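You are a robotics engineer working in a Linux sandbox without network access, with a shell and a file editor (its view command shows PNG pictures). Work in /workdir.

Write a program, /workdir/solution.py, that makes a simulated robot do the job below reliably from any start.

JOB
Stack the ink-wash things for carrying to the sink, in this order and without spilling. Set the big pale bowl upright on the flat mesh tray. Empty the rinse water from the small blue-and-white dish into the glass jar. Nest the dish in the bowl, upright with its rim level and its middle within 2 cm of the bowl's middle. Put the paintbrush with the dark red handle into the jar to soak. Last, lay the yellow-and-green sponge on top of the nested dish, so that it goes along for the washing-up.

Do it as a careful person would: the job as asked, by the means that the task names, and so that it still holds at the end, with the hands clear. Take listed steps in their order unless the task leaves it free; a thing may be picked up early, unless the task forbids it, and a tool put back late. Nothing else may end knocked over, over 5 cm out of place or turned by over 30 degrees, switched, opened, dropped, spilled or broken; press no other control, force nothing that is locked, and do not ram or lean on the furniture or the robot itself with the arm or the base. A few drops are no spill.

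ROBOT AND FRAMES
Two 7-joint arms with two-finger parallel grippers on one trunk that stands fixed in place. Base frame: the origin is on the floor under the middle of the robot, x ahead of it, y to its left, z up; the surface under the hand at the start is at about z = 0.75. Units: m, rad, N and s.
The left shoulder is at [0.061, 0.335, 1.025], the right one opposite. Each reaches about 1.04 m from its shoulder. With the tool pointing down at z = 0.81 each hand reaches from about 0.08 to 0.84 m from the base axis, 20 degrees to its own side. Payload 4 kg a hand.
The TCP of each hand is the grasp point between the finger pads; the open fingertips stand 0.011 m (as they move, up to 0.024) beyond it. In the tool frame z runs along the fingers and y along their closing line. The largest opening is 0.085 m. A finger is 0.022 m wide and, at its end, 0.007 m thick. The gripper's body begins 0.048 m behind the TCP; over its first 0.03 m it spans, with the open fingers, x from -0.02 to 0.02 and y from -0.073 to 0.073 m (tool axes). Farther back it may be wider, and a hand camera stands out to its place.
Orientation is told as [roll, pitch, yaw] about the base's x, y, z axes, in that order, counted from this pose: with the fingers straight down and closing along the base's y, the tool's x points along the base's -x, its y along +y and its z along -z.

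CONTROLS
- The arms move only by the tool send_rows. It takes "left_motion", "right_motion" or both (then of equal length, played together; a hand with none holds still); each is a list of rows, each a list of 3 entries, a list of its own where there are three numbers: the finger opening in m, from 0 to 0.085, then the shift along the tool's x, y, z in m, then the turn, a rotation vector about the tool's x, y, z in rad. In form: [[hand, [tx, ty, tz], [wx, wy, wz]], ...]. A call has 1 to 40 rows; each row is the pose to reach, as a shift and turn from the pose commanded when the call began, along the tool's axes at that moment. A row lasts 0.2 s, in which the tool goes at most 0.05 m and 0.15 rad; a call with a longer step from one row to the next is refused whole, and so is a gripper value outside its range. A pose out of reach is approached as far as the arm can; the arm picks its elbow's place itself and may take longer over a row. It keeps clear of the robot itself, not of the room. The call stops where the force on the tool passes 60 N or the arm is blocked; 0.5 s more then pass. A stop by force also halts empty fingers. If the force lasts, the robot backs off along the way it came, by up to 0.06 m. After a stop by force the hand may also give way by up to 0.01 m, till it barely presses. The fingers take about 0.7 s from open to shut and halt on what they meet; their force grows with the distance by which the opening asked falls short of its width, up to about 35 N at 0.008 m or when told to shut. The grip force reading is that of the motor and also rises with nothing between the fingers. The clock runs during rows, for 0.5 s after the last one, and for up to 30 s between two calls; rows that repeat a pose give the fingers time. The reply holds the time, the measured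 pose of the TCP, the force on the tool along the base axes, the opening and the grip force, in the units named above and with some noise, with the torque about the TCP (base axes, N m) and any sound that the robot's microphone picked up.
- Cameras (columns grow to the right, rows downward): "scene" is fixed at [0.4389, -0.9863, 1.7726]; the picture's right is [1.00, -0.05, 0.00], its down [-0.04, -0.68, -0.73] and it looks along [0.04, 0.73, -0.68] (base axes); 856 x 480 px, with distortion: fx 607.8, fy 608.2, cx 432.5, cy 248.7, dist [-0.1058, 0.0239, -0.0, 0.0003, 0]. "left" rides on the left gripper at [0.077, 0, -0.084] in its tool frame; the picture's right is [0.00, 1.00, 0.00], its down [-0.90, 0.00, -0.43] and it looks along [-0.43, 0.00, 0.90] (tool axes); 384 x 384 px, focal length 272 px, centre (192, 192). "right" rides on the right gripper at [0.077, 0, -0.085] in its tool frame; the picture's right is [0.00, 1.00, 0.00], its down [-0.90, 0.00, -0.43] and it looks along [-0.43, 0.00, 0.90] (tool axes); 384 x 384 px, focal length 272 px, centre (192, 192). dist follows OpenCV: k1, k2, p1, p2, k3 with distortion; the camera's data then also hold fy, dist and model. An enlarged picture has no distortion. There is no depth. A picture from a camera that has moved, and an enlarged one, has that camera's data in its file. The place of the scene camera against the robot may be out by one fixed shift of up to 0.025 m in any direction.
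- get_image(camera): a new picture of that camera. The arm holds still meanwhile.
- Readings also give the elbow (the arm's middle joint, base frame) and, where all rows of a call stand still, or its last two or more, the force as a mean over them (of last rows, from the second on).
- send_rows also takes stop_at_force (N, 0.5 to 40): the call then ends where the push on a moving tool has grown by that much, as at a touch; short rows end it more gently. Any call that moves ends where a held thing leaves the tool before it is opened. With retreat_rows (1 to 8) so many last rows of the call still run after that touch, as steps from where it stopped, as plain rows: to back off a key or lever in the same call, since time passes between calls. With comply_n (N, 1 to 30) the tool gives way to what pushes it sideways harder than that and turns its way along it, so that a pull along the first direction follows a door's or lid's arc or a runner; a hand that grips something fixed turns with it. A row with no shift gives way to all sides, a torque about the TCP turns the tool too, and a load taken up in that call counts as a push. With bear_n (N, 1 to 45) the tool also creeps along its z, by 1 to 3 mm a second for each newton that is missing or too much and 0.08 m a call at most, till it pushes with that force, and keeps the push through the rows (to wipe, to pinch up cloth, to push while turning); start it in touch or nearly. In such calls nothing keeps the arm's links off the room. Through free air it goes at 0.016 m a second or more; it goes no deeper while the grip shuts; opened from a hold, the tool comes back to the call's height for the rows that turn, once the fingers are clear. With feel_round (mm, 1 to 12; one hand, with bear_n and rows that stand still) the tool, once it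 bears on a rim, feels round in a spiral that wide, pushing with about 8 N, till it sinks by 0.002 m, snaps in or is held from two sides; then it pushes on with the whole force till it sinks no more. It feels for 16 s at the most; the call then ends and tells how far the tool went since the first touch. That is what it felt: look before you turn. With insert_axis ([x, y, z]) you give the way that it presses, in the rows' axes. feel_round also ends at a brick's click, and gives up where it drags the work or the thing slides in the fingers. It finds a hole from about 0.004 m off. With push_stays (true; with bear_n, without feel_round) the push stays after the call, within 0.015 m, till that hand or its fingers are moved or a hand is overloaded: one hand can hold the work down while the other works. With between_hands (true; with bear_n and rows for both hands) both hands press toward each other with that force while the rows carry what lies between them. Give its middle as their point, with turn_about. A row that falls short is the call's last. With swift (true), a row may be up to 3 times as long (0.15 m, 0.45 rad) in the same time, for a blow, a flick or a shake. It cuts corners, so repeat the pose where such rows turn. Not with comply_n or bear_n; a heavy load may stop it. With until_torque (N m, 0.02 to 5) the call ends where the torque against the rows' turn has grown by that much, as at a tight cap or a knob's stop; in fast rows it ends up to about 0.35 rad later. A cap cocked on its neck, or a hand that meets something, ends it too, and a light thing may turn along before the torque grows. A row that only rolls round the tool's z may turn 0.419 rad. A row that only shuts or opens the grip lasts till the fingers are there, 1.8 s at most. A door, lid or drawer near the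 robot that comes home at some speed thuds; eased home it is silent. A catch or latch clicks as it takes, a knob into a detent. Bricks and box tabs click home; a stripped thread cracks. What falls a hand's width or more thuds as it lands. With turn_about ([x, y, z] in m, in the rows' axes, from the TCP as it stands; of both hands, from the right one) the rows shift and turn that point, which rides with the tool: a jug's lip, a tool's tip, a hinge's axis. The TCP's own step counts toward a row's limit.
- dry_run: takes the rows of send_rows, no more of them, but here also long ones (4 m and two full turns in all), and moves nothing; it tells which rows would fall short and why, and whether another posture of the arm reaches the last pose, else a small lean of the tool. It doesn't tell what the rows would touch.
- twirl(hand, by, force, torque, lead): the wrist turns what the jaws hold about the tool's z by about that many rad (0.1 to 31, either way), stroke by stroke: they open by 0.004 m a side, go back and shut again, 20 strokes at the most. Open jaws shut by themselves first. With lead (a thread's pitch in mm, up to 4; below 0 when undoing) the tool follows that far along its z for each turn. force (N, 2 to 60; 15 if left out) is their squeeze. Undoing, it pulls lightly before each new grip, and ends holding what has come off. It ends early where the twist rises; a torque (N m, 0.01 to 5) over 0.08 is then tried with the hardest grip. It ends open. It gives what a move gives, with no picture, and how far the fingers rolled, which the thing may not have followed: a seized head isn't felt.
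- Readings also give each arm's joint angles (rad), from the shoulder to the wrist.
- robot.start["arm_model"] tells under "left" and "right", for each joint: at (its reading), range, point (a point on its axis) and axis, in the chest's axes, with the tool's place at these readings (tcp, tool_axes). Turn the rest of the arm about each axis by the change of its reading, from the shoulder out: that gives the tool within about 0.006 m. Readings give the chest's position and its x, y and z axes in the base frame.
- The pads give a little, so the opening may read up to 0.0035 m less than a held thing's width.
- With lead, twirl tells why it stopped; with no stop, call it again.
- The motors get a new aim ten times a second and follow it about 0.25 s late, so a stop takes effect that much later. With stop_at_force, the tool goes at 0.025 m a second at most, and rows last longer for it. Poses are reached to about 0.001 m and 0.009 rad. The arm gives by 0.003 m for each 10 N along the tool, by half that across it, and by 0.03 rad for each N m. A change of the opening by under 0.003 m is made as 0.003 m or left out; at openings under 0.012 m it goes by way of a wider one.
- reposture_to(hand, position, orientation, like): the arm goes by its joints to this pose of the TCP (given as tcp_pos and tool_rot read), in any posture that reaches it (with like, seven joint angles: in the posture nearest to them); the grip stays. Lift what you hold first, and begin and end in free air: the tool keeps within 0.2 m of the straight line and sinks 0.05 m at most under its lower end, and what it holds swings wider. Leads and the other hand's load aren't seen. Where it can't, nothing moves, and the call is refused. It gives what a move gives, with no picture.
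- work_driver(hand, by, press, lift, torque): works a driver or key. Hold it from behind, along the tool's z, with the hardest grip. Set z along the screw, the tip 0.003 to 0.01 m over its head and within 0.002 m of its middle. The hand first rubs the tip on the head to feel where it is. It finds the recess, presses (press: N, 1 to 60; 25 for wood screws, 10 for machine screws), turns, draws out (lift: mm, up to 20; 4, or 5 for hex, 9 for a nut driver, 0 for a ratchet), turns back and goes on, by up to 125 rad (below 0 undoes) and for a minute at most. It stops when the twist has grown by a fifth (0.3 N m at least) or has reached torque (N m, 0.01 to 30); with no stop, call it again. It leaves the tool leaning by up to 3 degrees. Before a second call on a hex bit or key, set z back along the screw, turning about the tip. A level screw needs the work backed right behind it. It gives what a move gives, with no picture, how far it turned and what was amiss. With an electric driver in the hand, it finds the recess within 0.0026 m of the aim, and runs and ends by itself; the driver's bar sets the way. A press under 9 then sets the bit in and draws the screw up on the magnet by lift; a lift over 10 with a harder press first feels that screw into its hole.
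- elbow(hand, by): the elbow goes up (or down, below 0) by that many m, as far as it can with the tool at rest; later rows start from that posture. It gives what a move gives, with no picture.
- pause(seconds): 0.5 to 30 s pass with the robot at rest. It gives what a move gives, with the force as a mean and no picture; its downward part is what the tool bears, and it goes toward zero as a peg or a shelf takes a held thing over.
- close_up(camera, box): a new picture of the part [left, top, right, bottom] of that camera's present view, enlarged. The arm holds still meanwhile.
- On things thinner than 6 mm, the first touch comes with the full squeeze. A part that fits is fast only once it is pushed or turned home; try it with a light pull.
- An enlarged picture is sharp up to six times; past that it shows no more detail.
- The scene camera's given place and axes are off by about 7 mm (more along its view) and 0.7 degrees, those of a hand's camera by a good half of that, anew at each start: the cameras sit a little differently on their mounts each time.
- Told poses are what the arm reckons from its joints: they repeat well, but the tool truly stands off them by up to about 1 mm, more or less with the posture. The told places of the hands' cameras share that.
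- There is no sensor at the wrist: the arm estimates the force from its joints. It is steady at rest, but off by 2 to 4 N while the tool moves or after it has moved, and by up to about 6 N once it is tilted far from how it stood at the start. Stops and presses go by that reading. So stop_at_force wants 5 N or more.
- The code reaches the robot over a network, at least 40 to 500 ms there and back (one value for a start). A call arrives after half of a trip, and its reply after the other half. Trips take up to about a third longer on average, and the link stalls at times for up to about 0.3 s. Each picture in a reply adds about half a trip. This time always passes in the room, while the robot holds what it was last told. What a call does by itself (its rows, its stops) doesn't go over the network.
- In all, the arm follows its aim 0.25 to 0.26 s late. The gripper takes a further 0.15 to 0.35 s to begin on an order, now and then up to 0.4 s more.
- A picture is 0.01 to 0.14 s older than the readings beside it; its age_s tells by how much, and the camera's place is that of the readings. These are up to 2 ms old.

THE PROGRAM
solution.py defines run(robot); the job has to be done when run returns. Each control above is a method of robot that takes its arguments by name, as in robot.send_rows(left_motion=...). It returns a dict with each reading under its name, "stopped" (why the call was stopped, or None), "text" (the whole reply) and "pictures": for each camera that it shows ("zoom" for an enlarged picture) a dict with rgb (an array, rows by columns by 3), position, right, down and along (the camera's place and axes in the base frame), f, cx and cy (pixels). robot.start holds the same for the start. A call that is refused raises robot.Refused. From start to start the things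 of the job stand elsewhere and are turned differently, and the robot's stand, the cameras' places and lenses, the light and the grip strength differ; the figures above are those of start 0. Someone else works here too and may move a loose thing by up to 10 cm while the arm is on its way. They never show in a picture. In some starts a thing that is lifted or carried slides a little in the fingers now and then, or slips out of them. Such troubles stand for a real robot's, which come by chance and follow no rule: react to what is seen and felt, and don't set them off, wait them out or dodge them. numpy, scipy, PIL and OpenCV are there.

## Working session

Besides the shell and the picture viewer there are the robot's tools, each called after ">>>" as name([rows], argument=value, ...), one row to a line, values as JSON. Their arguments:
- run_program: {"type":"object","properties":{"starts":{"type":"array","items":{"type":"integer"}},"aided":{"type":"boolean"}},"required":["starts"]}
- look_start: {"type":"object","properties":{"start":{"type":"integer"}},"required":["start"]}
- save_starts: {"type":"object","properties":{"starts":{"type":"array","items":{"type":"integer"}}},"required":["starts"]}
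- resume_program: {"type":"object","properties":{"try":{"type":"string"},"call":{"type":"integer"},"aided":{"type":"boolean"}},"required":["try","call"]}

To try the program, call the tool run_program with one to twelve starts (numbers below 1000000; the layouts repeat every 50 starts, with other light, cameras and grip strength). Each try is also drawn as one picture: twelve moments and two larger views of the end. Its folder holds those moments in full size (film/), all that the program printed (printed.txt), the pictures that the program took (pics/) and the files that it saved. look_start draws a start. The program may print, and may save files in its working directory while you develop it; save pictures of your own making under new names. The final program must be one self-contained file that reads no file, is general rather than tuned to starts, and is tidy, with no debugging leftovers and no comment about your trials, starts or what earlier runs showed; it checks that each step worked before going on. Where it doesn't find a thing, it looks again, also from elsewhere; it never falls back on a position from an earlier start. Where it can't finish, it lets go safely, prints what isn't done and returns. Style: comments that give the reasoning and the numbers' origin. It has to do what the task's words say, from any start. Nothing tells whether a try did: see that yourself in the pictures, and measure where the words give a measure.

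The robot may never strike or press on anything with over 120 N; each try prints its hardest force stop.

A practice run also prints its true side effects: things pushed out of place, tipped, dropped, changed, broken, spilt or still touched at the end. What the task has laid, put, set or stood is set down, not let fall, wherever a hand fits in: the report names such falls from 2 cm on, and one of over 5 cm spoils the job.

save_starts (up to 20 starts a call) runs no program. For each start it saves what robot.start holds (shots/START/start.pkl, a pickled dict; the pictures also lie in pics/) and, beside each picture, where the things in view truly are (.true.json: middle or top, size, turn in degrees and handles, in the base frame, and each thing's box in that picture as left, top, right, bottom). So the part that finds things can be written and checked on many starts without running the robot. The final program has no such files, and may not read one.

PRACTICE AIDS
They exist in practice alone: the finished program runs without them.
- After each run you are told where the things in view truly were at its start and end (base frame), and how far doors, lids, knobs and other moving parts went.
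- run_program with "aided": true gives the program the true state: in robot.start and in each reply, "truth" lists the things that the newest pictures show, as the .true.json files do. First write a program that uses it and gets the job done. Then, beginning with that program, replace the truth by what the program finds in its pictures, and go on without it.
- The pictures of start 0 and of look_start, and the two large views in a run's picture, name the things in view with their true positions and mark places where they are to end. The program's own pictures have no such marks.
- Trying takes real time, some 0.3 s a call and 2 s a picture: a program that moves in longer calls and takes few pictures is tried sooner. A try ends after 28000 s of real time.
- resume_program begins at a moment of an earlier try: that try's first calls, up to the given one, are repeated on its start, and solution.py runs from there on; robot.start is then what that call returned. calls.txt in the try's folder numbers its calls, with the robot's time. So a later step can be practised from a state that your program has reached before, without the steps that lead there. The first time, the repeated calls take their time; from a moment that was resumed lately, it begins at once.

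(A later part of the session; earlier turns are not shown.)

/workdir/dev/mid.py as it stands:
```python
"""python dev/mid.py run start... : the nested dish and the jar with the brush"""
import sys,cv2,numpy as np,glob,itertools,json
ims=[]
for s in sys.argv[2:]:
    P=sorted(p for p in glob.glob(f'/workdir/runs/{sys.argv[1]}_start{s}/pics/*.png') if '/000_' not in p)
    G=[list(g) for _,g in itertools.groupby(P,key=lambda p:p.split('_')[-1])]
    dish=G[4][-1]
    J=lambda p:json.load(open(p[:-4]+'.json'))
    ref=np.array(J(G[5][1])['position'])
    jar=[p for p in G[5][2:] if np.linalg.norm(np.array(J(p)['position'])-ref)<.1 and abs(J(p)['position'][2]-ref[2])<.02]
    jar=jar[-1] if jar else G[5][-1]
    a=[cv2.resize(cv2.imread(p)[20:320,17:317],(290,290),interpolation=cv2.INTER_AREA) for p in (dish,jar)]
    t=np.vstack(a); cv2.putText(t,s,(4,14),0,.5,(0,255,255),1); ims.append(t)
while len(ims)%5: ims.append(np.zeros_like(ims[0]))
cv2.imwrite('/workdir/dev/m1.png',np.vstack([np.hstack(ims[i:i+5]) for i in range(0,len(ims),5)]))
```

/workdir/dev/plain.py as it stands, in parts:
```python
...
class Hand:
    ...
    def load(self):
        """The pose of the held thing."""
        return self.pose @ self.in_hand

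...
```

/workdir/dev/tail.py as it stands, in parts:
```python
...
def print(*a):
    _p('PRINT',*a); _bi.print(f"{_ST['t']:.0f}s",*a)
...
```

>>> run_program(starts=[301,303,305,308,309,314,315,318,322,326,335,348])

```text
start 301: the program ran to its end; ended at 388 s after 166 calls; force stops 0; side effects: none; picture: runs/043_start301/film.png
truly, at the start (base frame, m): water bowl middle [0.36, 0.243, 0.775], turned 83.0 degrees; mesh tray middle [0.387, 0.526, 0.758], turned 176.0 degrees; ink dish middle [0.491, -0.133, 0.763], turned -159.0 degrees; water jar middle [0.357, -0.257, 0.797], turned 175.0 degrees; water bowl top [0.36, 0.243, 0.754], turned 83.0 degrees; wash brush middle [0.7, -0.163, 0.754], turned 6.0 degrees; sponge middle [0.63, -0.257, 0.766]; list card middle [0.605, 0.085, 0.751], turned -95.0 degrees; wash card middle [0.615, -0.07, 0.751], turned -88.0 degrees; swatch card middle [0.725, 0.105, 0.751], turned -86.0 degrees
truly, at the end (base frame, m): water bowl middle [0.388, 0.525, 0.792], turned 159.0 degrees; mesh tray middle [0.387, 0.526, 0.758], turned 176.0 degrees; ink dish middle [0.386, 0.525, 0.784], turned -39.0 degrees; water jar middle [0.357, -0.257, 0.797], turned 175.0 degrees; wash brush middle [0.345, -0.24, 0.836], turned -58.0 degrees; sponge middle [0.388, 0.523, 0.813]; rubber stamp middle [0.74, -0.51, 0.839], turned -84.0 degrees; flower page middle [0.682, 0.373, 0.764], turned to -0.0 degrees (shut 0.0, open 184.0); sketchbook middle [0.676, 0.372, 0.761], turned -124.0 degrees; sketchbook cover middle [0.68, 0.369, 0.751], turned to -0.0 degrees (shut 0.0, open 90.0); pink ink brush pen middle [0.754, 0.353, 0.769], turned 24.0 degrees; case of medium leads middle [0.713, 0.671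, 0.753], turned -54.0 degrees; highlighter button middle [0.748, 0.623, 0.757], slid to -0.0 (shut 0.0, open 0.012); eraser middle [0.62, 0.765, 0.756], turned -18.0 degrees
truly, parts that move: flower page turns from 0 (shut) to 184 (open) degrees: -0 at the start, -0 to -0 on the way, -0 at the end; sketchbook cover turns from 0 (shut) to 90 (open) degrees: -0 at the start, -0 to -0 on the way, -0 at the end; highlighter button slides from 0 (shut) to 12 (open) mm: -0 at the start, -0 to -0 on the way, -0 at the end; fern page turns from 0 (shut) to 184 (open) degrees: -0 at the start, -0 to -0 on the way, -0 at the end
All done.

start 303: the program ran to its end; ended at 437 s after 171 calls; force stops 0; side effects: none; picture: runs/043_start303/film.png
truly, at the start (base frame, m): water bowl middle [0.402, 0.02, 0.775], turned 92.0 degrees; mesh tray middle [0.447, 0.432, 0.758], turned -113.0 degrees; ink dish middle [0.361, -0.143, 0.763], turned -96.0 degrees; water jar middle [0.462, -0.311, 0.797], turned 26.0 degrees; water bowl top [0.402, 0.02, 0.754], turned 92.0 degrees; wash brush middle [0.524, -0.132, 0.754], turned -99.0 degrees; sponge middle [0.822, -0.323, 0.766]
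truly, at the end (base frame, m): water bowl middle [0.447, 0.432, 0.792], turned 122.0 degrees; mesh tray middle [0.447, 0.432, 0.758], turned -113.0 degrees; ink dish middle [0.448, 0.432, 0.784], turned -66.0 degrees; water jar middle [0.462, -0.311, 0.797], turned 26.0 degrees; wash brush middle [0.474, -0.294, 0.836], turned -121.0 degrees; sponge middle [0.447, 0.435, 0.813]; rubber stamp middle [0.79, -0.56, 0.839], turned -84.0 degrees; flower page middle [0.732, 0.323, 0.764], turned to -0.0 degrees (shut 0.0, open 184.0); sketchbook middle [0.725, 0.322, 0.761], turned -124.0 degrees; sketchbook cover middle [0.73, 0.319, 0.751], turned to -0.0 degrees (shut 0.0, open 90.0); eraser middle [0.67, 0.715, 0.756], turned -18.0 degrees; case of medium leads middle [0.762, 0.621, 0.753], turned -54.0 degrees
truly, parts that move: flower page turns from 0 (shut) to 184 (open) degrees: -0 at the start, -0 to -0 on the way, -0 at the end; sketchbook cover turns from 0 (shut) to 90 (open) degrees: -0 at the start, -0 to -0 on the way, -0 at the end
All done.

start 305: the program ran to its end; ended at 431 s after 182 calls; force stops 0; side effects: none; picture: runs/043_start305/film.png
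truly, at the start (base frame, m): water bowl middle [0.386, 0.042, 0.775], turned -119.0 degrees; mesh tray middle [0.314, 0.412, 0.758], turned -151.0 degrees; ink dish middle [0.316, -0.122, 0.763], turned -1.0 degrees; water jar middle [0.356, -0.239, 0.797], turned -55.0 degrees; water bowl top [0.386, 0.042, 0.754], turned -119.0 degrees; wash brush middle [0.458, -0.203, 0.754], turned -73.0 degrees; sponge middle [0.653, -0.257, 0.766]; list card middle [0.555, 0.035, 0.751], turned -95.0 degrees; wash card middle [0.565, -0.12, 0.751], turned -88.0 degrees; swatch card middle [0.675, 0.055, 0.751], turned -86.0 degrees; mixing tile middle [0.678, -0.115, 0.753], turned -93.0 degrees
truly, at the end (base frame, m): water bowl middle [0.311, 0.41, 0.792], turned 12.0 degrees; mesh tray middle [0.314, 0.412, 0.758], turned -151.0 degrees; ink dish middle [0.309, 0.405, 0.784], turned 53.0 degrees; water jar middle [0.356, -0.239, 0.797], turned -55.0 degrees; water bowl top [0.311, 0.41, 0.771], turned 12.0 degrees; wash brush middle [0.359, -0.219, 0.836], turned -94.0 degrees; sponge middle [0.311, 0.41, 0.813]; rubber stamp middle [0.69, -0.56, 0.839], turned -84.0 degrees; flower page middle [0.632, 0.323, 0.764], turned to -0.0 degrees (shut 0.0, open 184.0); sketchbook middle [0.626, 0.322, 0.761], turned -124.0 degrees; sketchbook cover middle [0.63, 0.319, 0.751], turned to -0.0 degrees (shut 0.0, open 90.0); case of medium leads middle [0.662, 0.621, 0.753], turned -54.0 degrees; highlighter button middle [0.698, 0.573, 0.757], slid to -0.0 (shut 0.0, open 0.012); eraser middle [0.57, 0.715, 0.756], turned -18.0 degrees; pink ink brush pen middle [0.704, 0.303, 0.769], turned 24.0 degrees; lead case cap middle [0.689, 0.641, 0.753], turned -54.0 degrees
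truly, parts that move: flower page turns from 0 (shut) to 184 (open) degrees: -0 at the start, -0 to -0 on the way, -0 at the end; sketchbook cover turns from 0 (shut) to 90 (open) degrees: -0 at the start, -0 to -0 on the way, -0 at the end; highlighter button slides from 0 (shut) to 12 (open) mm: -0 at the start, -0 to -0 on the way, -0 at the end
All done.

start 308: the program ran to its end; ended at 528 s after 187 calls; force stops 0; side effects: none; picture: runs/043_start308/film.png
truly, at the start (base frame, m): water bowl middle [0.422, 0.046, 0.775], turned -98.0 degrees; mesh tray middle [0.396, 0.456, 0.758], turned -83.0 degrees; ink dish middle [0.45, -0.134, 0.763], turned 82.0 degrees; water jar middle [0.432, -0.371, 0.797], turned -38.0 degrees; water bowl top [0.422, 0.046, 0.754], turned -98.0 degrees; wash brush middle [0.587, -0.053, 0.754], turned -87.0 degrees; sponge middle [0.578, -0.352, 0.766]; list card middle [0.655, -0.015, 0.751], turned -95.0 degrees; swatch card middle [0.775, 0.005, 0.751], turned -86.0 degrees; wash card middle [0.665, -0.17, 0.751], turned -88.0 degrees; flower page middle [0.732, 0.273, 0.764], turned to -0.0 degrees (shut 0.0, open 184.0); sketchbook middle [0.726, 0.272, 0.761], turned -124.0 degrees; sketchbook cover middle [0.73, 0.269, 0.751], turned to -0.0 degrees (shut 0.0, open 90.0)
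truly, at the end (base frame, m): water bowl middle [0.398, 0.46, 0.792], turned -54.0 degrees; mesh tray middle [0.396, 0.456, 0.758], turned -83.0 degrees; ink dish middle [0.399, 0.459, 0.784], turned 157.0 degrees; water jar middle [0.432, -0.371, 0.797], turned -38.0 degrees; wash brush middle [0.441, -0.352, 0.836], turned -119.0 degrees; sponge middle [0.399, 0.46, 0.813]; eraser middle [0.67, 0.665, 0.756], turned -18.0 degrees; case of medium leads middle [0.762, 0.571, 0.753], turned -54.0 degrees; flower page middle [0.732, 0.273, 0.764], turned to -0.0 degrees (shut 0.0, open 184.0); sketchbook middle [0.726, 0.272, 0.761], turned -124.0 degrees; sketchbook cover middle [0.73, 0.269, 0.751], turned to -0.0 degrees (shut 0.0, open 90.0); highlighter button middle [0.798, 0.523, 0.757], slid to -0.0 (shut 0.0, open 0.012); soft drawing pencil middle [0.695, 0.724, 0.753], turned -95.0 degrees; lead case cap middle [0.789, 0.591, 0.753], turned -54.0 degrees
truly, parts that move: flower page turns from 0 (shut) to 184 (open) degrees: -0 at the start, -0 to -0 on the way, -0 at the end; sketchbook cover turns from 0 (shut) to 90 (open) degrees: -0 at the start, -0 to -0 on the way, -0 at the end; highlighter button slides from 0 (shut) to 12 (open) mm: -0 at the start, -0 to -0 on the way, -0 at the end; fern page turns from 0 (shut) to 184 (open) degrees: -0 at the start, -0 to -0 on the way, -0 at the end
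Trouble: the bowl is no longer where it was
All done.

start 309: the program ran to its end; ended at 483 s after 208 calls; force stops 0; side effects: none; picture: runs/043_start309/film.png
truly, at the start (base frame, m): water bowl middle [0.306, 0.039, 0.775], turned -93.0 degrees; mesh tray middle [0.362, 0.21, 0.758], turned -157.0 degrees; ink dish middle [0.424, -0.163, 0.763], turned 131.0 degrees; water jar middle [0.339, -0.331, 0.797], turned -117.0 degrees; water bowl top [0.306, 0.039, 0.754], turned -93.0 degrees; wash brush middle [0.611, -0.341, 0.754], turned 168.0 degrees; sponge middle [0.817, -0.361, 0.766]; list card middle [0.555, -0.015, 0.751], turned -95.0 degrees; rubber stamp middle [0.69, -0.61, 0.839], turned -84.0 degrees; wash card middle [0.565, -0.17, 0.751], turned -88.0 degrees
truly, at the end (base frame, m): water bowl middle [0.361, 0.211, 0.792], turned 22.0 degrees; ink dish middle [0.362, 0.21, 0.784], turned 143.0 degrees; water jar middle [0.339, -0.331, 0.797], turned -117.0 degrees; wash brush middle [0.336, -0.351, 0.836], turned 78.0 degrees; sponge middle [0.359, 0.214, 0.813]; rubber stamp middle [0.69, -0.61, 0.839], turned -84.0 degrees; flower page middle [0.632, 0.273, 0.764], turned to -0.0 degrees (shut 0.0, open 184.0); sketchbook middle [0.626, 0.272, 0.761], turned -124.0 degrees; sketchbook cover middle [0.63, 0.269, 0.751], turned to -0.0 degrees (shut 0.0, open 90.0); pink ink brush pen middle [0.704, 0.253, 0.769], turned 24.0 degrees; wash card middle [0.565, -0.17, 0.751], turned -88.0 degrees; pen cap middle [0.765, 0.326, 0.755], turned -171.0 degrees; ink pad middle [0.714, -0.75, 0.807], turned -90.0 degrees
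truly, parts that move: flower page turns from 0 (shut) to 184 (open) degrees: -0 at the start, -0 to -0 on the way, -0 at the end; sketchbook cover turns from 0 (shut) to 90 (open) degrees: -0 at the start, -0 to -0 on the way, -0 at the end; fern page turns from 0 (shut) to 184 (open) degrees: -0 at the start, -0 to -0 on the way, -0 at the end
Trouble: the bowl is no longer where it was
Trouble: the dish is not in the left hand
All done.

start 314: the program ran to its end; ended at 468 s after 191 calls; force stops 0; side effects: none; picture: runs/043_start314/film.png
truly, at the start (base frame, m): water bowl middle [0.342, -0.018, 0.775], turned 172.0 degrees; mesh tray middle [0.305, 0.351, 0.758], turned -87.0 degrees; ink dish middle [0.317, -0.189, 0.763], turned 129.0 degrees; water jar middle [0.47, -0.192, 0.797], turned 164.0 degrees; water bowl top [0.342, -0.018, 0.754], turned 172.0 degrees; wash brush middle [0.595, -0.313, 0.754], turned -166.0 degrees; sponge middle [0.835, -0.361, 0.766]; list card middle [0.605, -0.015, 0.751], turned -95.0 degrees; swatch card middle [0.725, 0.005, 0.751], turned -86.0 degrees; wash card middle [0.615, -0.17, 0.751], turned -88.0 degrees
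truly, at the end (base frame, m): water bowl middle [0.306, 0.354, 0.792], turned -175.0 degrees; mesh tray middle [0.305, 0.351, 0.758], turned -87.0 degrees; ink dish middle [0.305, 0.351, 0.784], turned 162.0 degrees; water jar middle [0.47, -0.192, 0.797], turned 164.0 degrees; water bowl top [0.306, 0.354, 0.771], turned -175.0 degrees; wash brush middle [0.477, -0.173, 0.836], turned -105.0 degrees; sponge middle [0.304, 0.354, 0.813]; eraser middle [0.62, 0.665, 0.756], turned -18.0 degrees; rubber stamp middle [0.74, -0.61, 0.839], turned -84.0 degrees; case of medium leads middle [0.712, 0.571, 0.753], turned -54.0 degrees; flower page middle [0.682, 0.273, 0.764], turned to -0.0 degrees (shut 0.0, open 184.0); sketchbook middle [0.676, 0.272, 0.761], turned -124.0 degrees; sketchbook cover middle [0.68, 0.269, 0.751], turned to -0.0 degrees (shut 0.0, open 90.0); soft drawing pencil middle [0.645, 0.724, 0.753], turned -95.0 degrees; mechanical pencil middle [0.787, 0.541, 0.754], turned -97.0 degrees; medium drawing pencil middle [0.646, 0.757, 0.753], turned -92.0 degrees
truly, parts that move: flower page turns from 0 (shut) to 184 (open) degrees: -0 at the start, -0 to -0 on the way, -0 at the end; sketchbook cover turns from 0 (shut) to 90 (open) degrees: -0 at the start, -0 to -0 on the way, -0 at the end; fern page turns from 0 (shut) to 184 (open) degrees: -0 at the start, -0 to -0 on the way, -0 at the end
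Trouble: the bowl is no longer where it was
All done.

start 315: the program ran to its end; ended at 479 s after 185 calls; force stops 0; side effects: none; picture: runs/043_start315/film.png
truly, at the start (base frame, m): water bowl middle [0.372, 0.084, 0.775], turned 68.0 degrees; mesh tray middle [0.338, 0.415, 0.758], turned 42.0 degrees; ink dish middle [0.38, -0.354, 0.763], turned 159.0 degrees; water jar middle [0.265, -0.174, 0.797], turned -33.0 degrees; water bowl top [0.372, 0.084, 0.754], turned 68.0 degrees; wash brush middle [0.488, -0.219, 0.754], turned 99.0 degrees; sponge middle [0.85, -0.273, 0.766]; list card middle [0.555, -0.015, 0.751], turned -95.0 degrees
truly, at the end (base frame, m): water bowl middle [0.336, 0.414, 0.792], turned -143.0 degrees; mesh tray middle [0.338, 0.415, 0.758], turned 42.0 degrees; ink dish middle [0.336, 0.414, 0.784], turned -141.0 degrees; water jar middle [0.265, -0.174, 0.797], turned -33.0 degrees; water bowl top [0.336, 0.414, 0.771], turned -143.0 degrees; sponge middle [0.331, 0.416, 0.813]; eraser middle [0.57, 0.665, 0.756], turned -18.0 degrees; case of medium leads middle [0.662, 0.571, 0.753], turned -54.0 degrees; flower page middle [0.632, 0.273, 0.764], turned to -0.0 degrees (shut 0.0, open 184.0); sketchbook middle [0.626, 0.272, 0.761], turned -124.0 degrees; sketchbook cover middle [0.63, 0.269, 0.751], turned to -0.0 degrees (shut 0.0, open 90.0); mechanical pencil middle [0.737, 0.541, 0.754], turned -97.0 degrees; soft drawing pencil middle [0.595, 0.724, 0.753], turned -95.0 degrees; highlighter middle [0.763, 0.499, 0.756], turned -107.0 degrees; medium drawing pencil middle [0.596, 0.757, 0.753], turned -92.0 degrees; pink ink brush pen middle [0.704, 0.253, 0.769], turned 24.0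 degrees
truly, parts that move: flower page turns from 0 (shut) to 184 (open) degrees: -0 at the start, -0 to -0 on the way, -0 at the end; sketchbook cover turns from 0 (shut) to 90 (open) degrees: -0 at the start, -0 to -0 on the way, -0 at the end; fern page turns from 0 (shut) to 184 (open) degrees: -0 at the start, -0 to -0 on the way, -0 at the end
All done.

start 318: the program ran to its end; ended at 396 s after 171 calls; force stops 0; side effects: none; picture: runs/043_start318/film.png
truly, at the start (base frame, m): water bowl middle [0.384, 0.139, 0.775], turned 180.0 degrees; mesh tray middle [0.454, 0.333, 0.758], turned -24.0 degrees; ink dish middle [0.452, -0.046, 0.763], turned -150.0 degrees; water jar middle [0.371, -0.243, 0.797], turned 28.0 degrees; water bowl top [0.384, 0.139, 0.754], turned 180.0 degrees; wash brush middle [0.517, -0.222, 0.754], turned -126.0 degrees; sponge middle [0.745, -0.287, 0.766]; list card middle [0.605, 0.085, 0.751], turned -95.0 degrees; wash card middle [0.615, -0.07, 0.751], turned -88.0 degrees; swatch card middle [0.725, 0.105, 0.751], turned -86.0 degrees
truly, at the end (base frame, m): water bowl middle [0.454, 0.332, 0.792], turned -135.0 degrees; mesh tray middle [0.454, 0.333, 0.758], turned -24.0 degrees; ink dish middle [0.454, 0.332, 0.784], turned -76.0 degrees; water jar middle [0.371, -0.243, 0.797], turned 28.0 degrees; wash brush middle [0.367, -0.223, 0.836], turned -76.0 degrees; sponge middle [0.448, 0.329, 0.813]; rubber stamp middle [0.74, -0.51, 0.839], turned -84.0 degrees; flower page middle [0.682, 0.373, 0.764], turned to -0.0 degrees (shut 0.0, open 184.0); sketchbook middle [0.676, 0.372, 0.761], turned -124.0 degrees; sketchbook cover middle [0.68, 0.369, 0.751], turned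 to -0.0 degrees (shut 0.0, open 90.0); ink pad middle [0.764, -0.65, 0.807], turned -90.0 degrees
truly, parts that move: flower page turns from 0 (shut) to 184 (open) degrees: -0 at the start, -0 to -0 on the way, -0 at the end; sketchbook cover turns from 0 (shut) to 90 (open) degrees: -0 at the start, -0 to -0 on the way, -0 at the end; fern page turns from 0 (shut) to 184 (open) degrees: -0 at the start, -0 to -0 on the way, -0 at the end
All done.

start 322: the program ran to its end; ended at 398 s after 171 calls; force stops 0; side effects: none; picture: runs/043_start322/film.png
truly, at the start (base frame, m): water bowl middle [0.476, 0.154, 0.775], turned 42.0 degrees; mesh tray middle [0.474, 0.444, 0.758], turned -41.0 degrees; ink dish middle [0.359, -0.086, 0.763], turned -164.0 degrees; water jar middle [0.462, -0.242, 0.797], turned -70.0 degrees; water bowl top [0.476, 0.154, 0.754], turned 42.0 degrees; wash brush middle [0.71, -0.22, 0.754], turned -4.0 degrees; sponge middle [0.659, -0.297, 0.766]
truly, at the end (base frame, m): water bowl middle [0.475, 0.443, 0.792], turned 88.0 degrees; ink dish middle [0.475, 0.442, 0.784], turned -105.0 degrees; water jar middle [0.462, -0.242, 0.797], turned -70.0 degrees; sponge middle [0.474, 0.444, 0.813]; flower page middle [0.732, 0.323, 0.764], turned to -0.0 degrees (shut 0.0, open 184.0); fern page middle [0.732, 0.323, 0.763], turned to -0.0 degrees (shut 0.0, open 184.0); sketchbook middle [0.726, 0.322, 0.761], turned -124.0 degrees; sketchbook cover middle [0.73, 0.319, 0.751], turned to -0.0 degrees (shut 0.0, open 90.0); highlighter button middle [0.798, 0.573, 0.757], slid to -0.0 (shut 0.0, open 0.012)
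truly, parts that move: flower page turns from 0 (shut) to 184 (open) degrees: -0 at the start, -0 to -0 on the way, -0 at the end; sketchbook cover turns from 0 (shut) to 90 (open) degrees: -0 at the start, -0 to -0 on the way, -0 at the end; highlighter button slides from 0 (shut) to 12 (open) mm: -0 at the start, -0 to -0 on the way, -0 at the end; fern page turns from 0 (shut) to 184 (open) degrees: -0 at the start, -0 to -0 on the way, -0 at the end
All done.

start 326: the program ran to its end; ended at 438 s after 182 calls; force stops 0; side effects: none; picture: runs/043_start326/film.png
truly, at the start (base frame, m): water bowl middle [0.354, 0.162, 0.775], turned -88.0 degrees; mesh tray middle [0.35, 0.415, 0.758], turned -95.0 degrees; ink dish middle [0.316, 0.018, 0.763], turned -5.0 degrees; water jar middle [0.57, -0.247, 0.797], turned 91.0 degrees; water bowl top [0.354, 0.162, 0.754], turned -88.0 degrees; wash brush middle [0.462, -0.099, 0.754], turned 3.0 degrees; sponge middle [0.875, -0.223, 0.766]; list card middle [0.605, 0.085, 0.751], turned -95.0 degrees
truly, at the end (base frame, m): water bowl middle [0.348, 0.41, 0.792], turned -68.0 degrees; mesh tray middle [0.35, 0.415, 0.758], turned -95.0 degrees; ink dish middle [0.348, 0.41, 0.784], turned 27.0 degrees; water jar middle [0.57, -0.247, 0.797], turned 91.0 degrees; wash brush middle [0.566, -0.227, 0.836], turned -76.0 degrees; sponge middle [0.348, 0.409, 0.813]; rubber stamp middle [0.74, -0.51, 0.839], turned -84.0 degrees; flower page middle [0.682, 0.373, 0.764], turned to -0.0 degrees (shut 0.0, open 184.0); sketchbook middle [0.676, 0.372, 0.761], turned -124.0 degrees; sketchbook cover middle [0.68, 0.369, 0.751], turned to -0.0 degrees (shut 0.0, open 90.0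); pink ink brush pen middle [0.754, 0.353, 0.769], turned 24.0 degrees; case of medium leads middle [0.713, 0.671, 0.753], turned -54.0 degrees; eraser middle [0.62, 0.765, 0.756], turned -18.0 degrees
truly, parts that move: flower page turns from 0 (shut) to 184 (open) degrees: -0 at the start, -0 to -0 on the way, -0 at the end; sketchbook cover turns from 0 (shut) to 90 (open) degrees: -0 at the start, -0 to -0 on the way, -0 at the end
Trouble: the dish is no longer where it was
All done.

start 335: the program ran to its end; ended at 395 s after 168 calls; force stops 0; side effects: none; picture: runs/043_start335/film.png
truly, at the start (base frame, m): water bowl middle [0.367, 0.058, 0.775], turned 47.0 degrees; mesh tray middle [0.339, 0.352, 0.758], turned -115.0 degrees; ink dish middle [0.339, -0.168, 0.763], turned 29.0 degrees; water jar middle [0.49, -0.344, 0.797], turned -38.0 degrees; water bowl top [0.367, 0.058, 0.754], turned 47.0 degrees; wash brush middle [0.507, -0.172, 0.754], turned 75.0 degrees; sponge middle [0.688, -0.385, 0.766]; list card middle [0.605, -0.015, 0.751], turned -95.0 degrees; swatch card middle [0.725, 0.005, 0.751], turned -86.0 degrees; wash card middle [0.615, -0.17, 0.751], turned -88.0 degrees; flower page middle [0.682, 0.273, 0.764], turned to -0.0 degrees (shut 0.0, open 184.0); fern page middle [0.682, 0.273, 0.763], turned to -0.0 degrees (shut 0.0, open 184.0); sketchbook middle [0.676, 0.272, 0.761], turned -124.0 degrees; sketchbook cover middle [0.68, 0.269, 0.751], turned to -0.0 degrees (shut 0.0, open 90.0); mixing tile middle [0.728, -0.165, 0.753], turned -93.0 degrees; pen cap middle [0.778, 0.188, 0.757], turned 24.0 degrees
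truly, at the end (base frame, m): water bowl middle [0.336, 0.35, 0.792], turned 67.0 degrees; mesh tray middle [0.339, 0.352, 0.758], turned -115.0 degrees; ink dish middle [0.336, 0.35, 0.784], turned 34.0 degrees; water jar middle [0.49, -0.344, 0.797], turned -38.0 degrees; wash brush middle [0.491, -0.365, 0.836], turned 92.0 degrees; sponge middle [0.336, 0.35, 0.813]; rubber stamp middle [0.74, -0.61, 0.839], turned -84.0 degrees; flower page middle [0.682, 0.273, 0.764], turned to -0.0 degrees (shut 0.0, open 184.0); fern page middle [0.682, 0.273, 0.763], turned to -0.0 degrees (shut 0.0, open 184.0); sketchbook middle [0.676, 0.272, 0.761], turned -124.0 degrees; sketchbook cover middle [0.68, 0.269, 0.751], turned to -0.0 degrees (shut 0.0, open 90.0); wash card middle [0.615, -0.17, 0.751], turned -88.0 degrees
truly, parts that move: flower page turns from 0 (shut) to 184 (open) degrees: -0 at the start, -0 to -0 on the way, -0 at the end; fern page turns from 0 (shut) to 184 (open) degrees: -0 at the start, -0 to -0 on the way, -0 at the end; sketchbook cover turns from 0 (shut) to 90 (open) degrees: -0 at the start, -0 to -0 on the way, -0 at the end; ink pad lid turns from 0 (shut) to 150 (open) degrees: 150 at the start, 150 to 150 on the way, 150 at the end
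All done.

start 348: the program ran to its end; ended at 450 s after 189 calls; force stops 0; side effects: none; picture: runs/043_start348/film.png
truly, at the start (base frame, m): water bowl middle [0.376, 0.277, 0.775], turned -157.0 degrees; mesh tray middle [0.333, 0.491, 0.758], turned 16.0 degrees; ink dish middle [0.504, -0.089, 0.763], turned -35.0 degrees; water jar middle [0.55, -0.324, 0.797], turned -122.0 degrees; water bowl top [0.376, 0.277, 0.754], turned -157.0 degrees; wash brush middle [0.665, -0.207, 0.754], turned 176.0 degrees; sponge middle [0.799, -0.342, 0.766]
truly, at the end (base frame, m): water bowl middle [0.329, 0.494, 0.792], turned -56.0 degrees; mesh tray middle [0.333, 0.491, 0.758], turned 16.0 degrees; ink dish middle [0.33, 0.494, 0.784], turned 25.0 degrees; water jar middle [0.55, -0.324, 0.797], turned -122.0 degrees; wash brush middle [0.565, -0.338, 0.836], turned 137.0 degrees; sponge middle [0.324, 0.492, 0.813]; rubber stamp middle [0.74, -0.56, 0.839], turned -84.0 degrees; flower page middle [0.682, 0.323, 0.764], turned to -0.0 degrees (shut 0.0, open 184.0); sketchbook middle [0.676, 0.322, 0.761], turned -124.0 degrees; ink pad middle [0.764, -0.7, 0.807], turned -90.0 degrees
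truly, parts that move: flower page turns from 0 (shut) to 184 (open) degrees: -0 at the start, -0 to -0 on the way, -0 at the end; sketchbook cover turns from 0 (shut) to 90 (open) degrees: -0 at the start, -0 to -0 on the way, -0 at the end; fern page turns from 0 (shut) to 184 (open) degrees: -0 at the start, -0 to -0 on the way, -0 at the end; ink pad lid turns from 0 (shut) to 150 (open) degrees: 150 at the start, 150 to 150 on the way, 150 at the end
Trouble: the dish is no longer where it was
All done.
```

```bash
cd /workdir && python dev/mid.py 043 301 303 305 308 309 314 315 318 322 326 335 348 && python - <<'EOF'
import cv2
im=cv2.imread('/workdir/dev/m1.png'); cv2.imwrite('/workdir/dev/m1.png',cv2.resize(im,None,fx=.8,fy=.8,interpolation=cv2.INTER_AREA))
import json,glob
for f in glob.glob('/workdir/shots/9/pics/*.true.json'):
    d=json.load(open(f)); d=d if isinstance(d,list) else d.get('things',d)
    for t in d:
        if 'cap' in t['name']: print(f.split('/')[-1],t['name'],t.get('centre'),t.get('turn'),t.get('yaw'))
EOF
```

```text
(no output)
```

View /workdir/dev/m1.png

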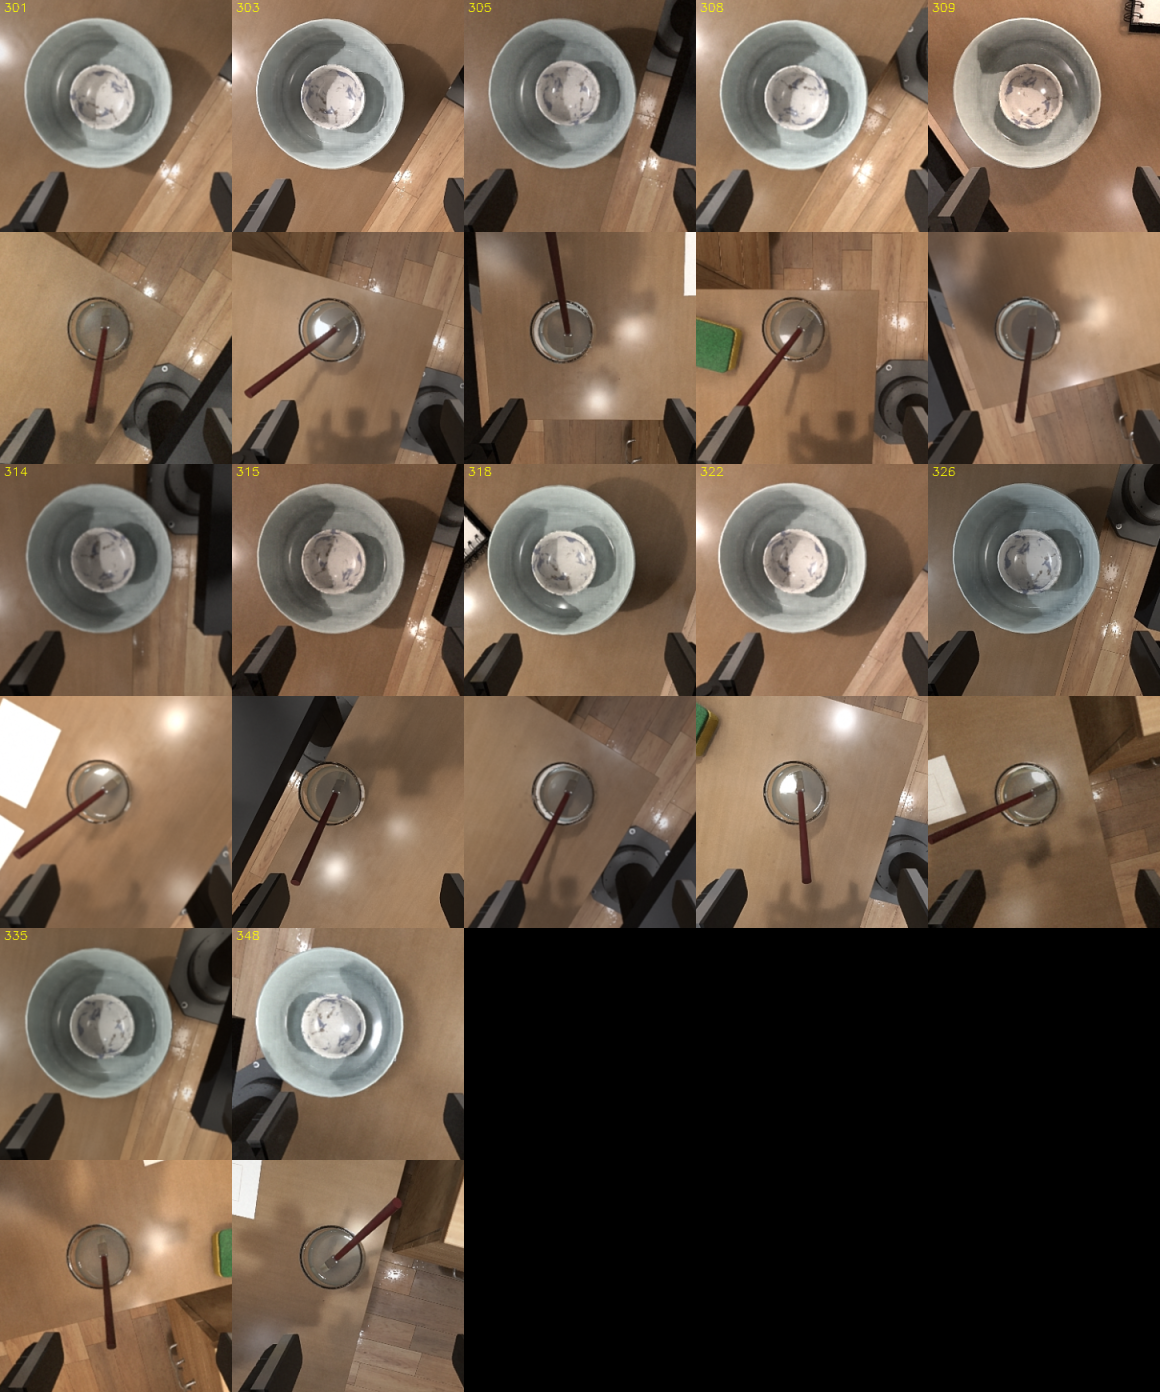

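View /workdir/runs/043_start309/film.png

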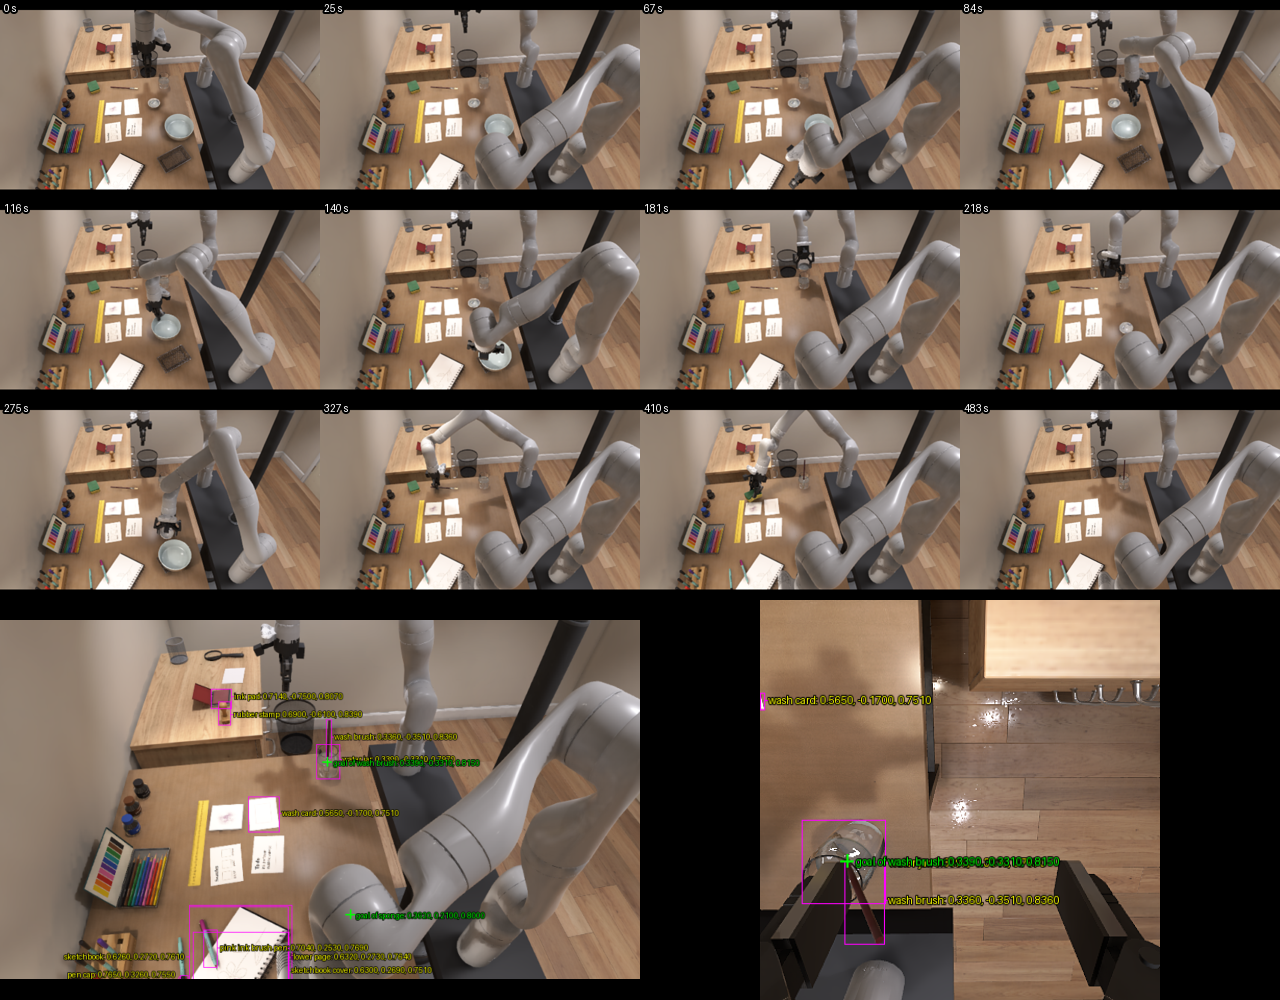

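```bash
cd /workdir && ls runs/043_start315/film | tr '\n' ' '; ls runs/043_start309/pics | grep left.png | tr '\n' ' '; python - <<'EOF'
import cv2,glob,itertools,numpy as np
top=[]
for s in (315,322):
    F=sorted(glob.glob(f'/workdir/runs/043_start{s}/film/*.png'))
    im=cv2.imread(f'/workdir/runs/043_start{s}/film.png'); top.append(cv2.resize(im[600:],(1280,400)))
P=sorted(p for p in glob.glob('/workdir/runs/043_start309/pics/*.png') if '/000_' not in p)
G=[list(g) for _,g in itertools.groupby(P,key=lambda p:p.split('_')[-1])]
row=[]
for p in G[4][2:10]:
    t=cv2.resize(cv2.imread(p),(320,320),interpolation=cv2.INTER_AREA); cv2.putText(t,p.split('/')[-1],(4,14),0,.5,(0,255,255),1); row.append(t)
cv2.imwrite('/workdir/dev/m1.png',np.vstack(top+[np.hstack(row[:4]),np.hstack(row[4:])]))
EOF
```

```text
00_0s.png 01_27s.png 02_67s.png 03_90s.png 04_110s.png 05_142s.png 06_174s.png 07_227s.png 08_271s.png 09_325s.png 10_412s.png 11_479s.png 000_left.png 006_left.png 008_left.png 024_left.png 027_left.png 030_left.png 033_left.png 035_left.png 041_left.png 043_left.png 047_left.png 049_left.png 051_left.png 054_left.png 059_left.png 063_left.png 071_left.png 073_left.png 120_left.png 122_left.png 127_left.png 131_left.png 137_left.png 139_left.png 141_left.png 146_left.png 148_left.png 156_left.png 158_left.png 224_left.png 226_left.png 228_left.png 232_left.png 235_left.png 241_left.png 243_left.png 
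```

View /workdir/dev/m1.png

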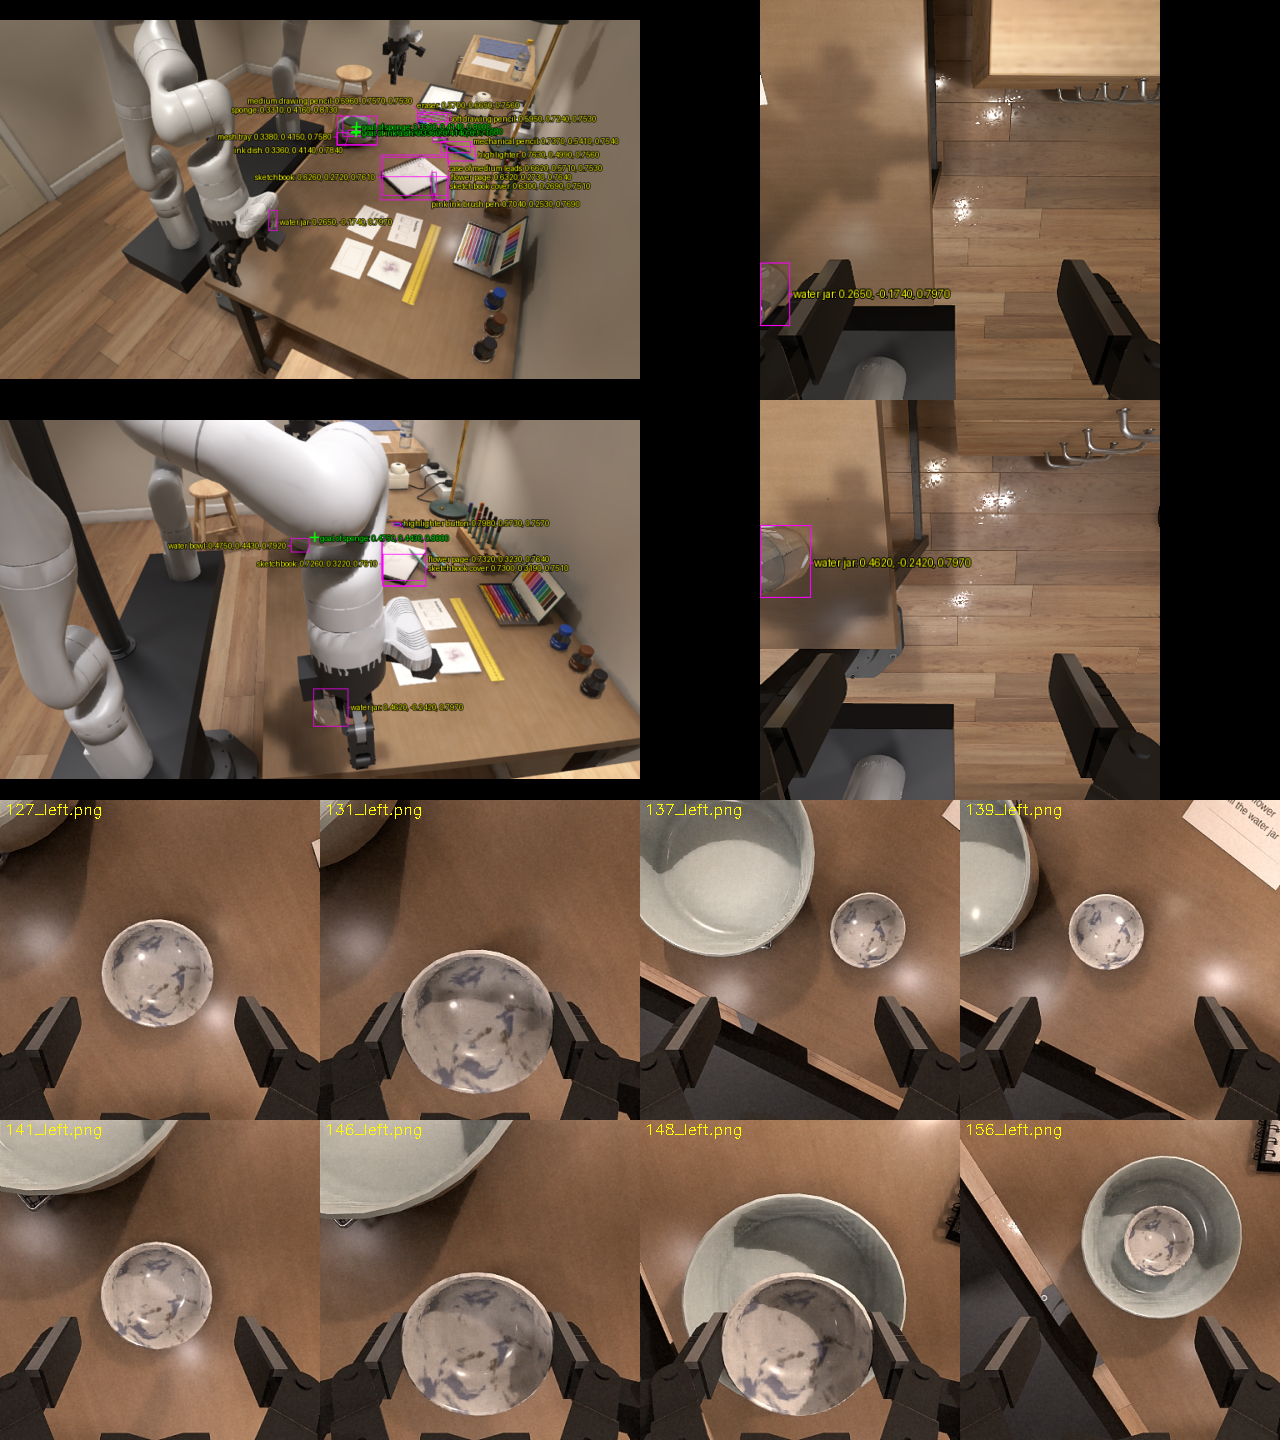

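```bash
cd /workdir && python - <<'EOF'
import cv2,glob,numpy as np
rows=[]
for s,box in ((315,(200,160,520,400)),(322,(300,240,620,480))):
    F=sorted(glob.glob(f'/workdir/runs/043_start{s}/film/*.png'))[-2:]
    R=sorted(glob.glob(f'/workdir/runs/043_start{s}/pics/*_right.png'))[-1:]
    r=[]
    for p in F:
        im=cv2.imread(p); t=cv2.resize(im[box[1]:box[3],box[0]:box[2]],(560,420),interpolation=cv2.INTER_CUBIC); cv2.putText(t,f"{s} "+p.split('/')[-1],(4,14),0,.5,(0,255,255),1); r.append(t)
    r.append(cv2.resize(cv2.imread(R[0]),(420,420)))
    rows.append(np.hstack(r))
cv2.imwrite('/workdir/dev/m1.png',np.vstack(rows))
EOF
cmp solution.py runs/043_start348/solution.py && echo "final file = tested file"
```

```text
final file = tested file
```

View /workdir/dev/m1.png

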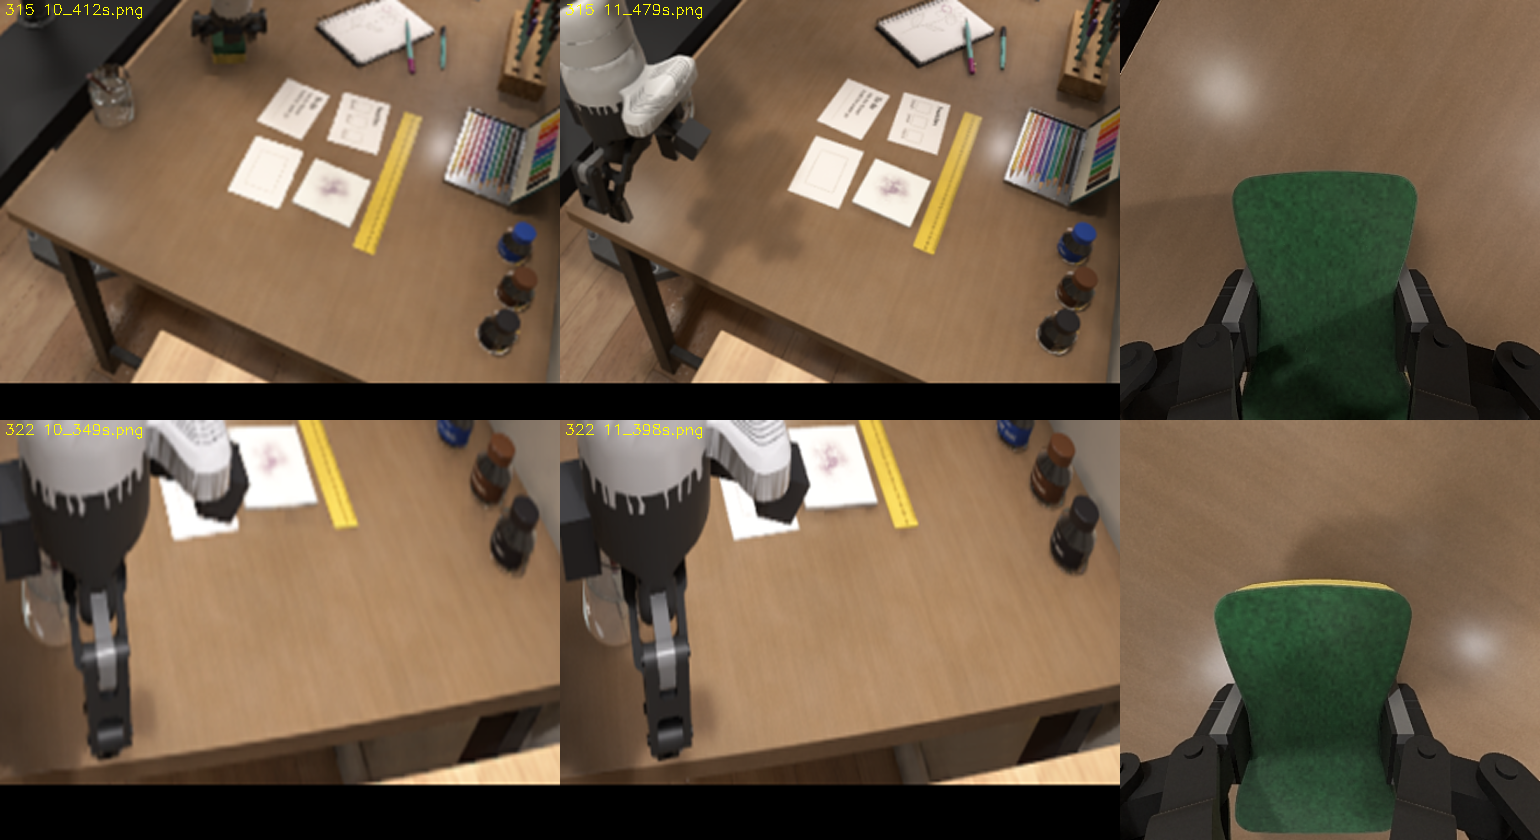

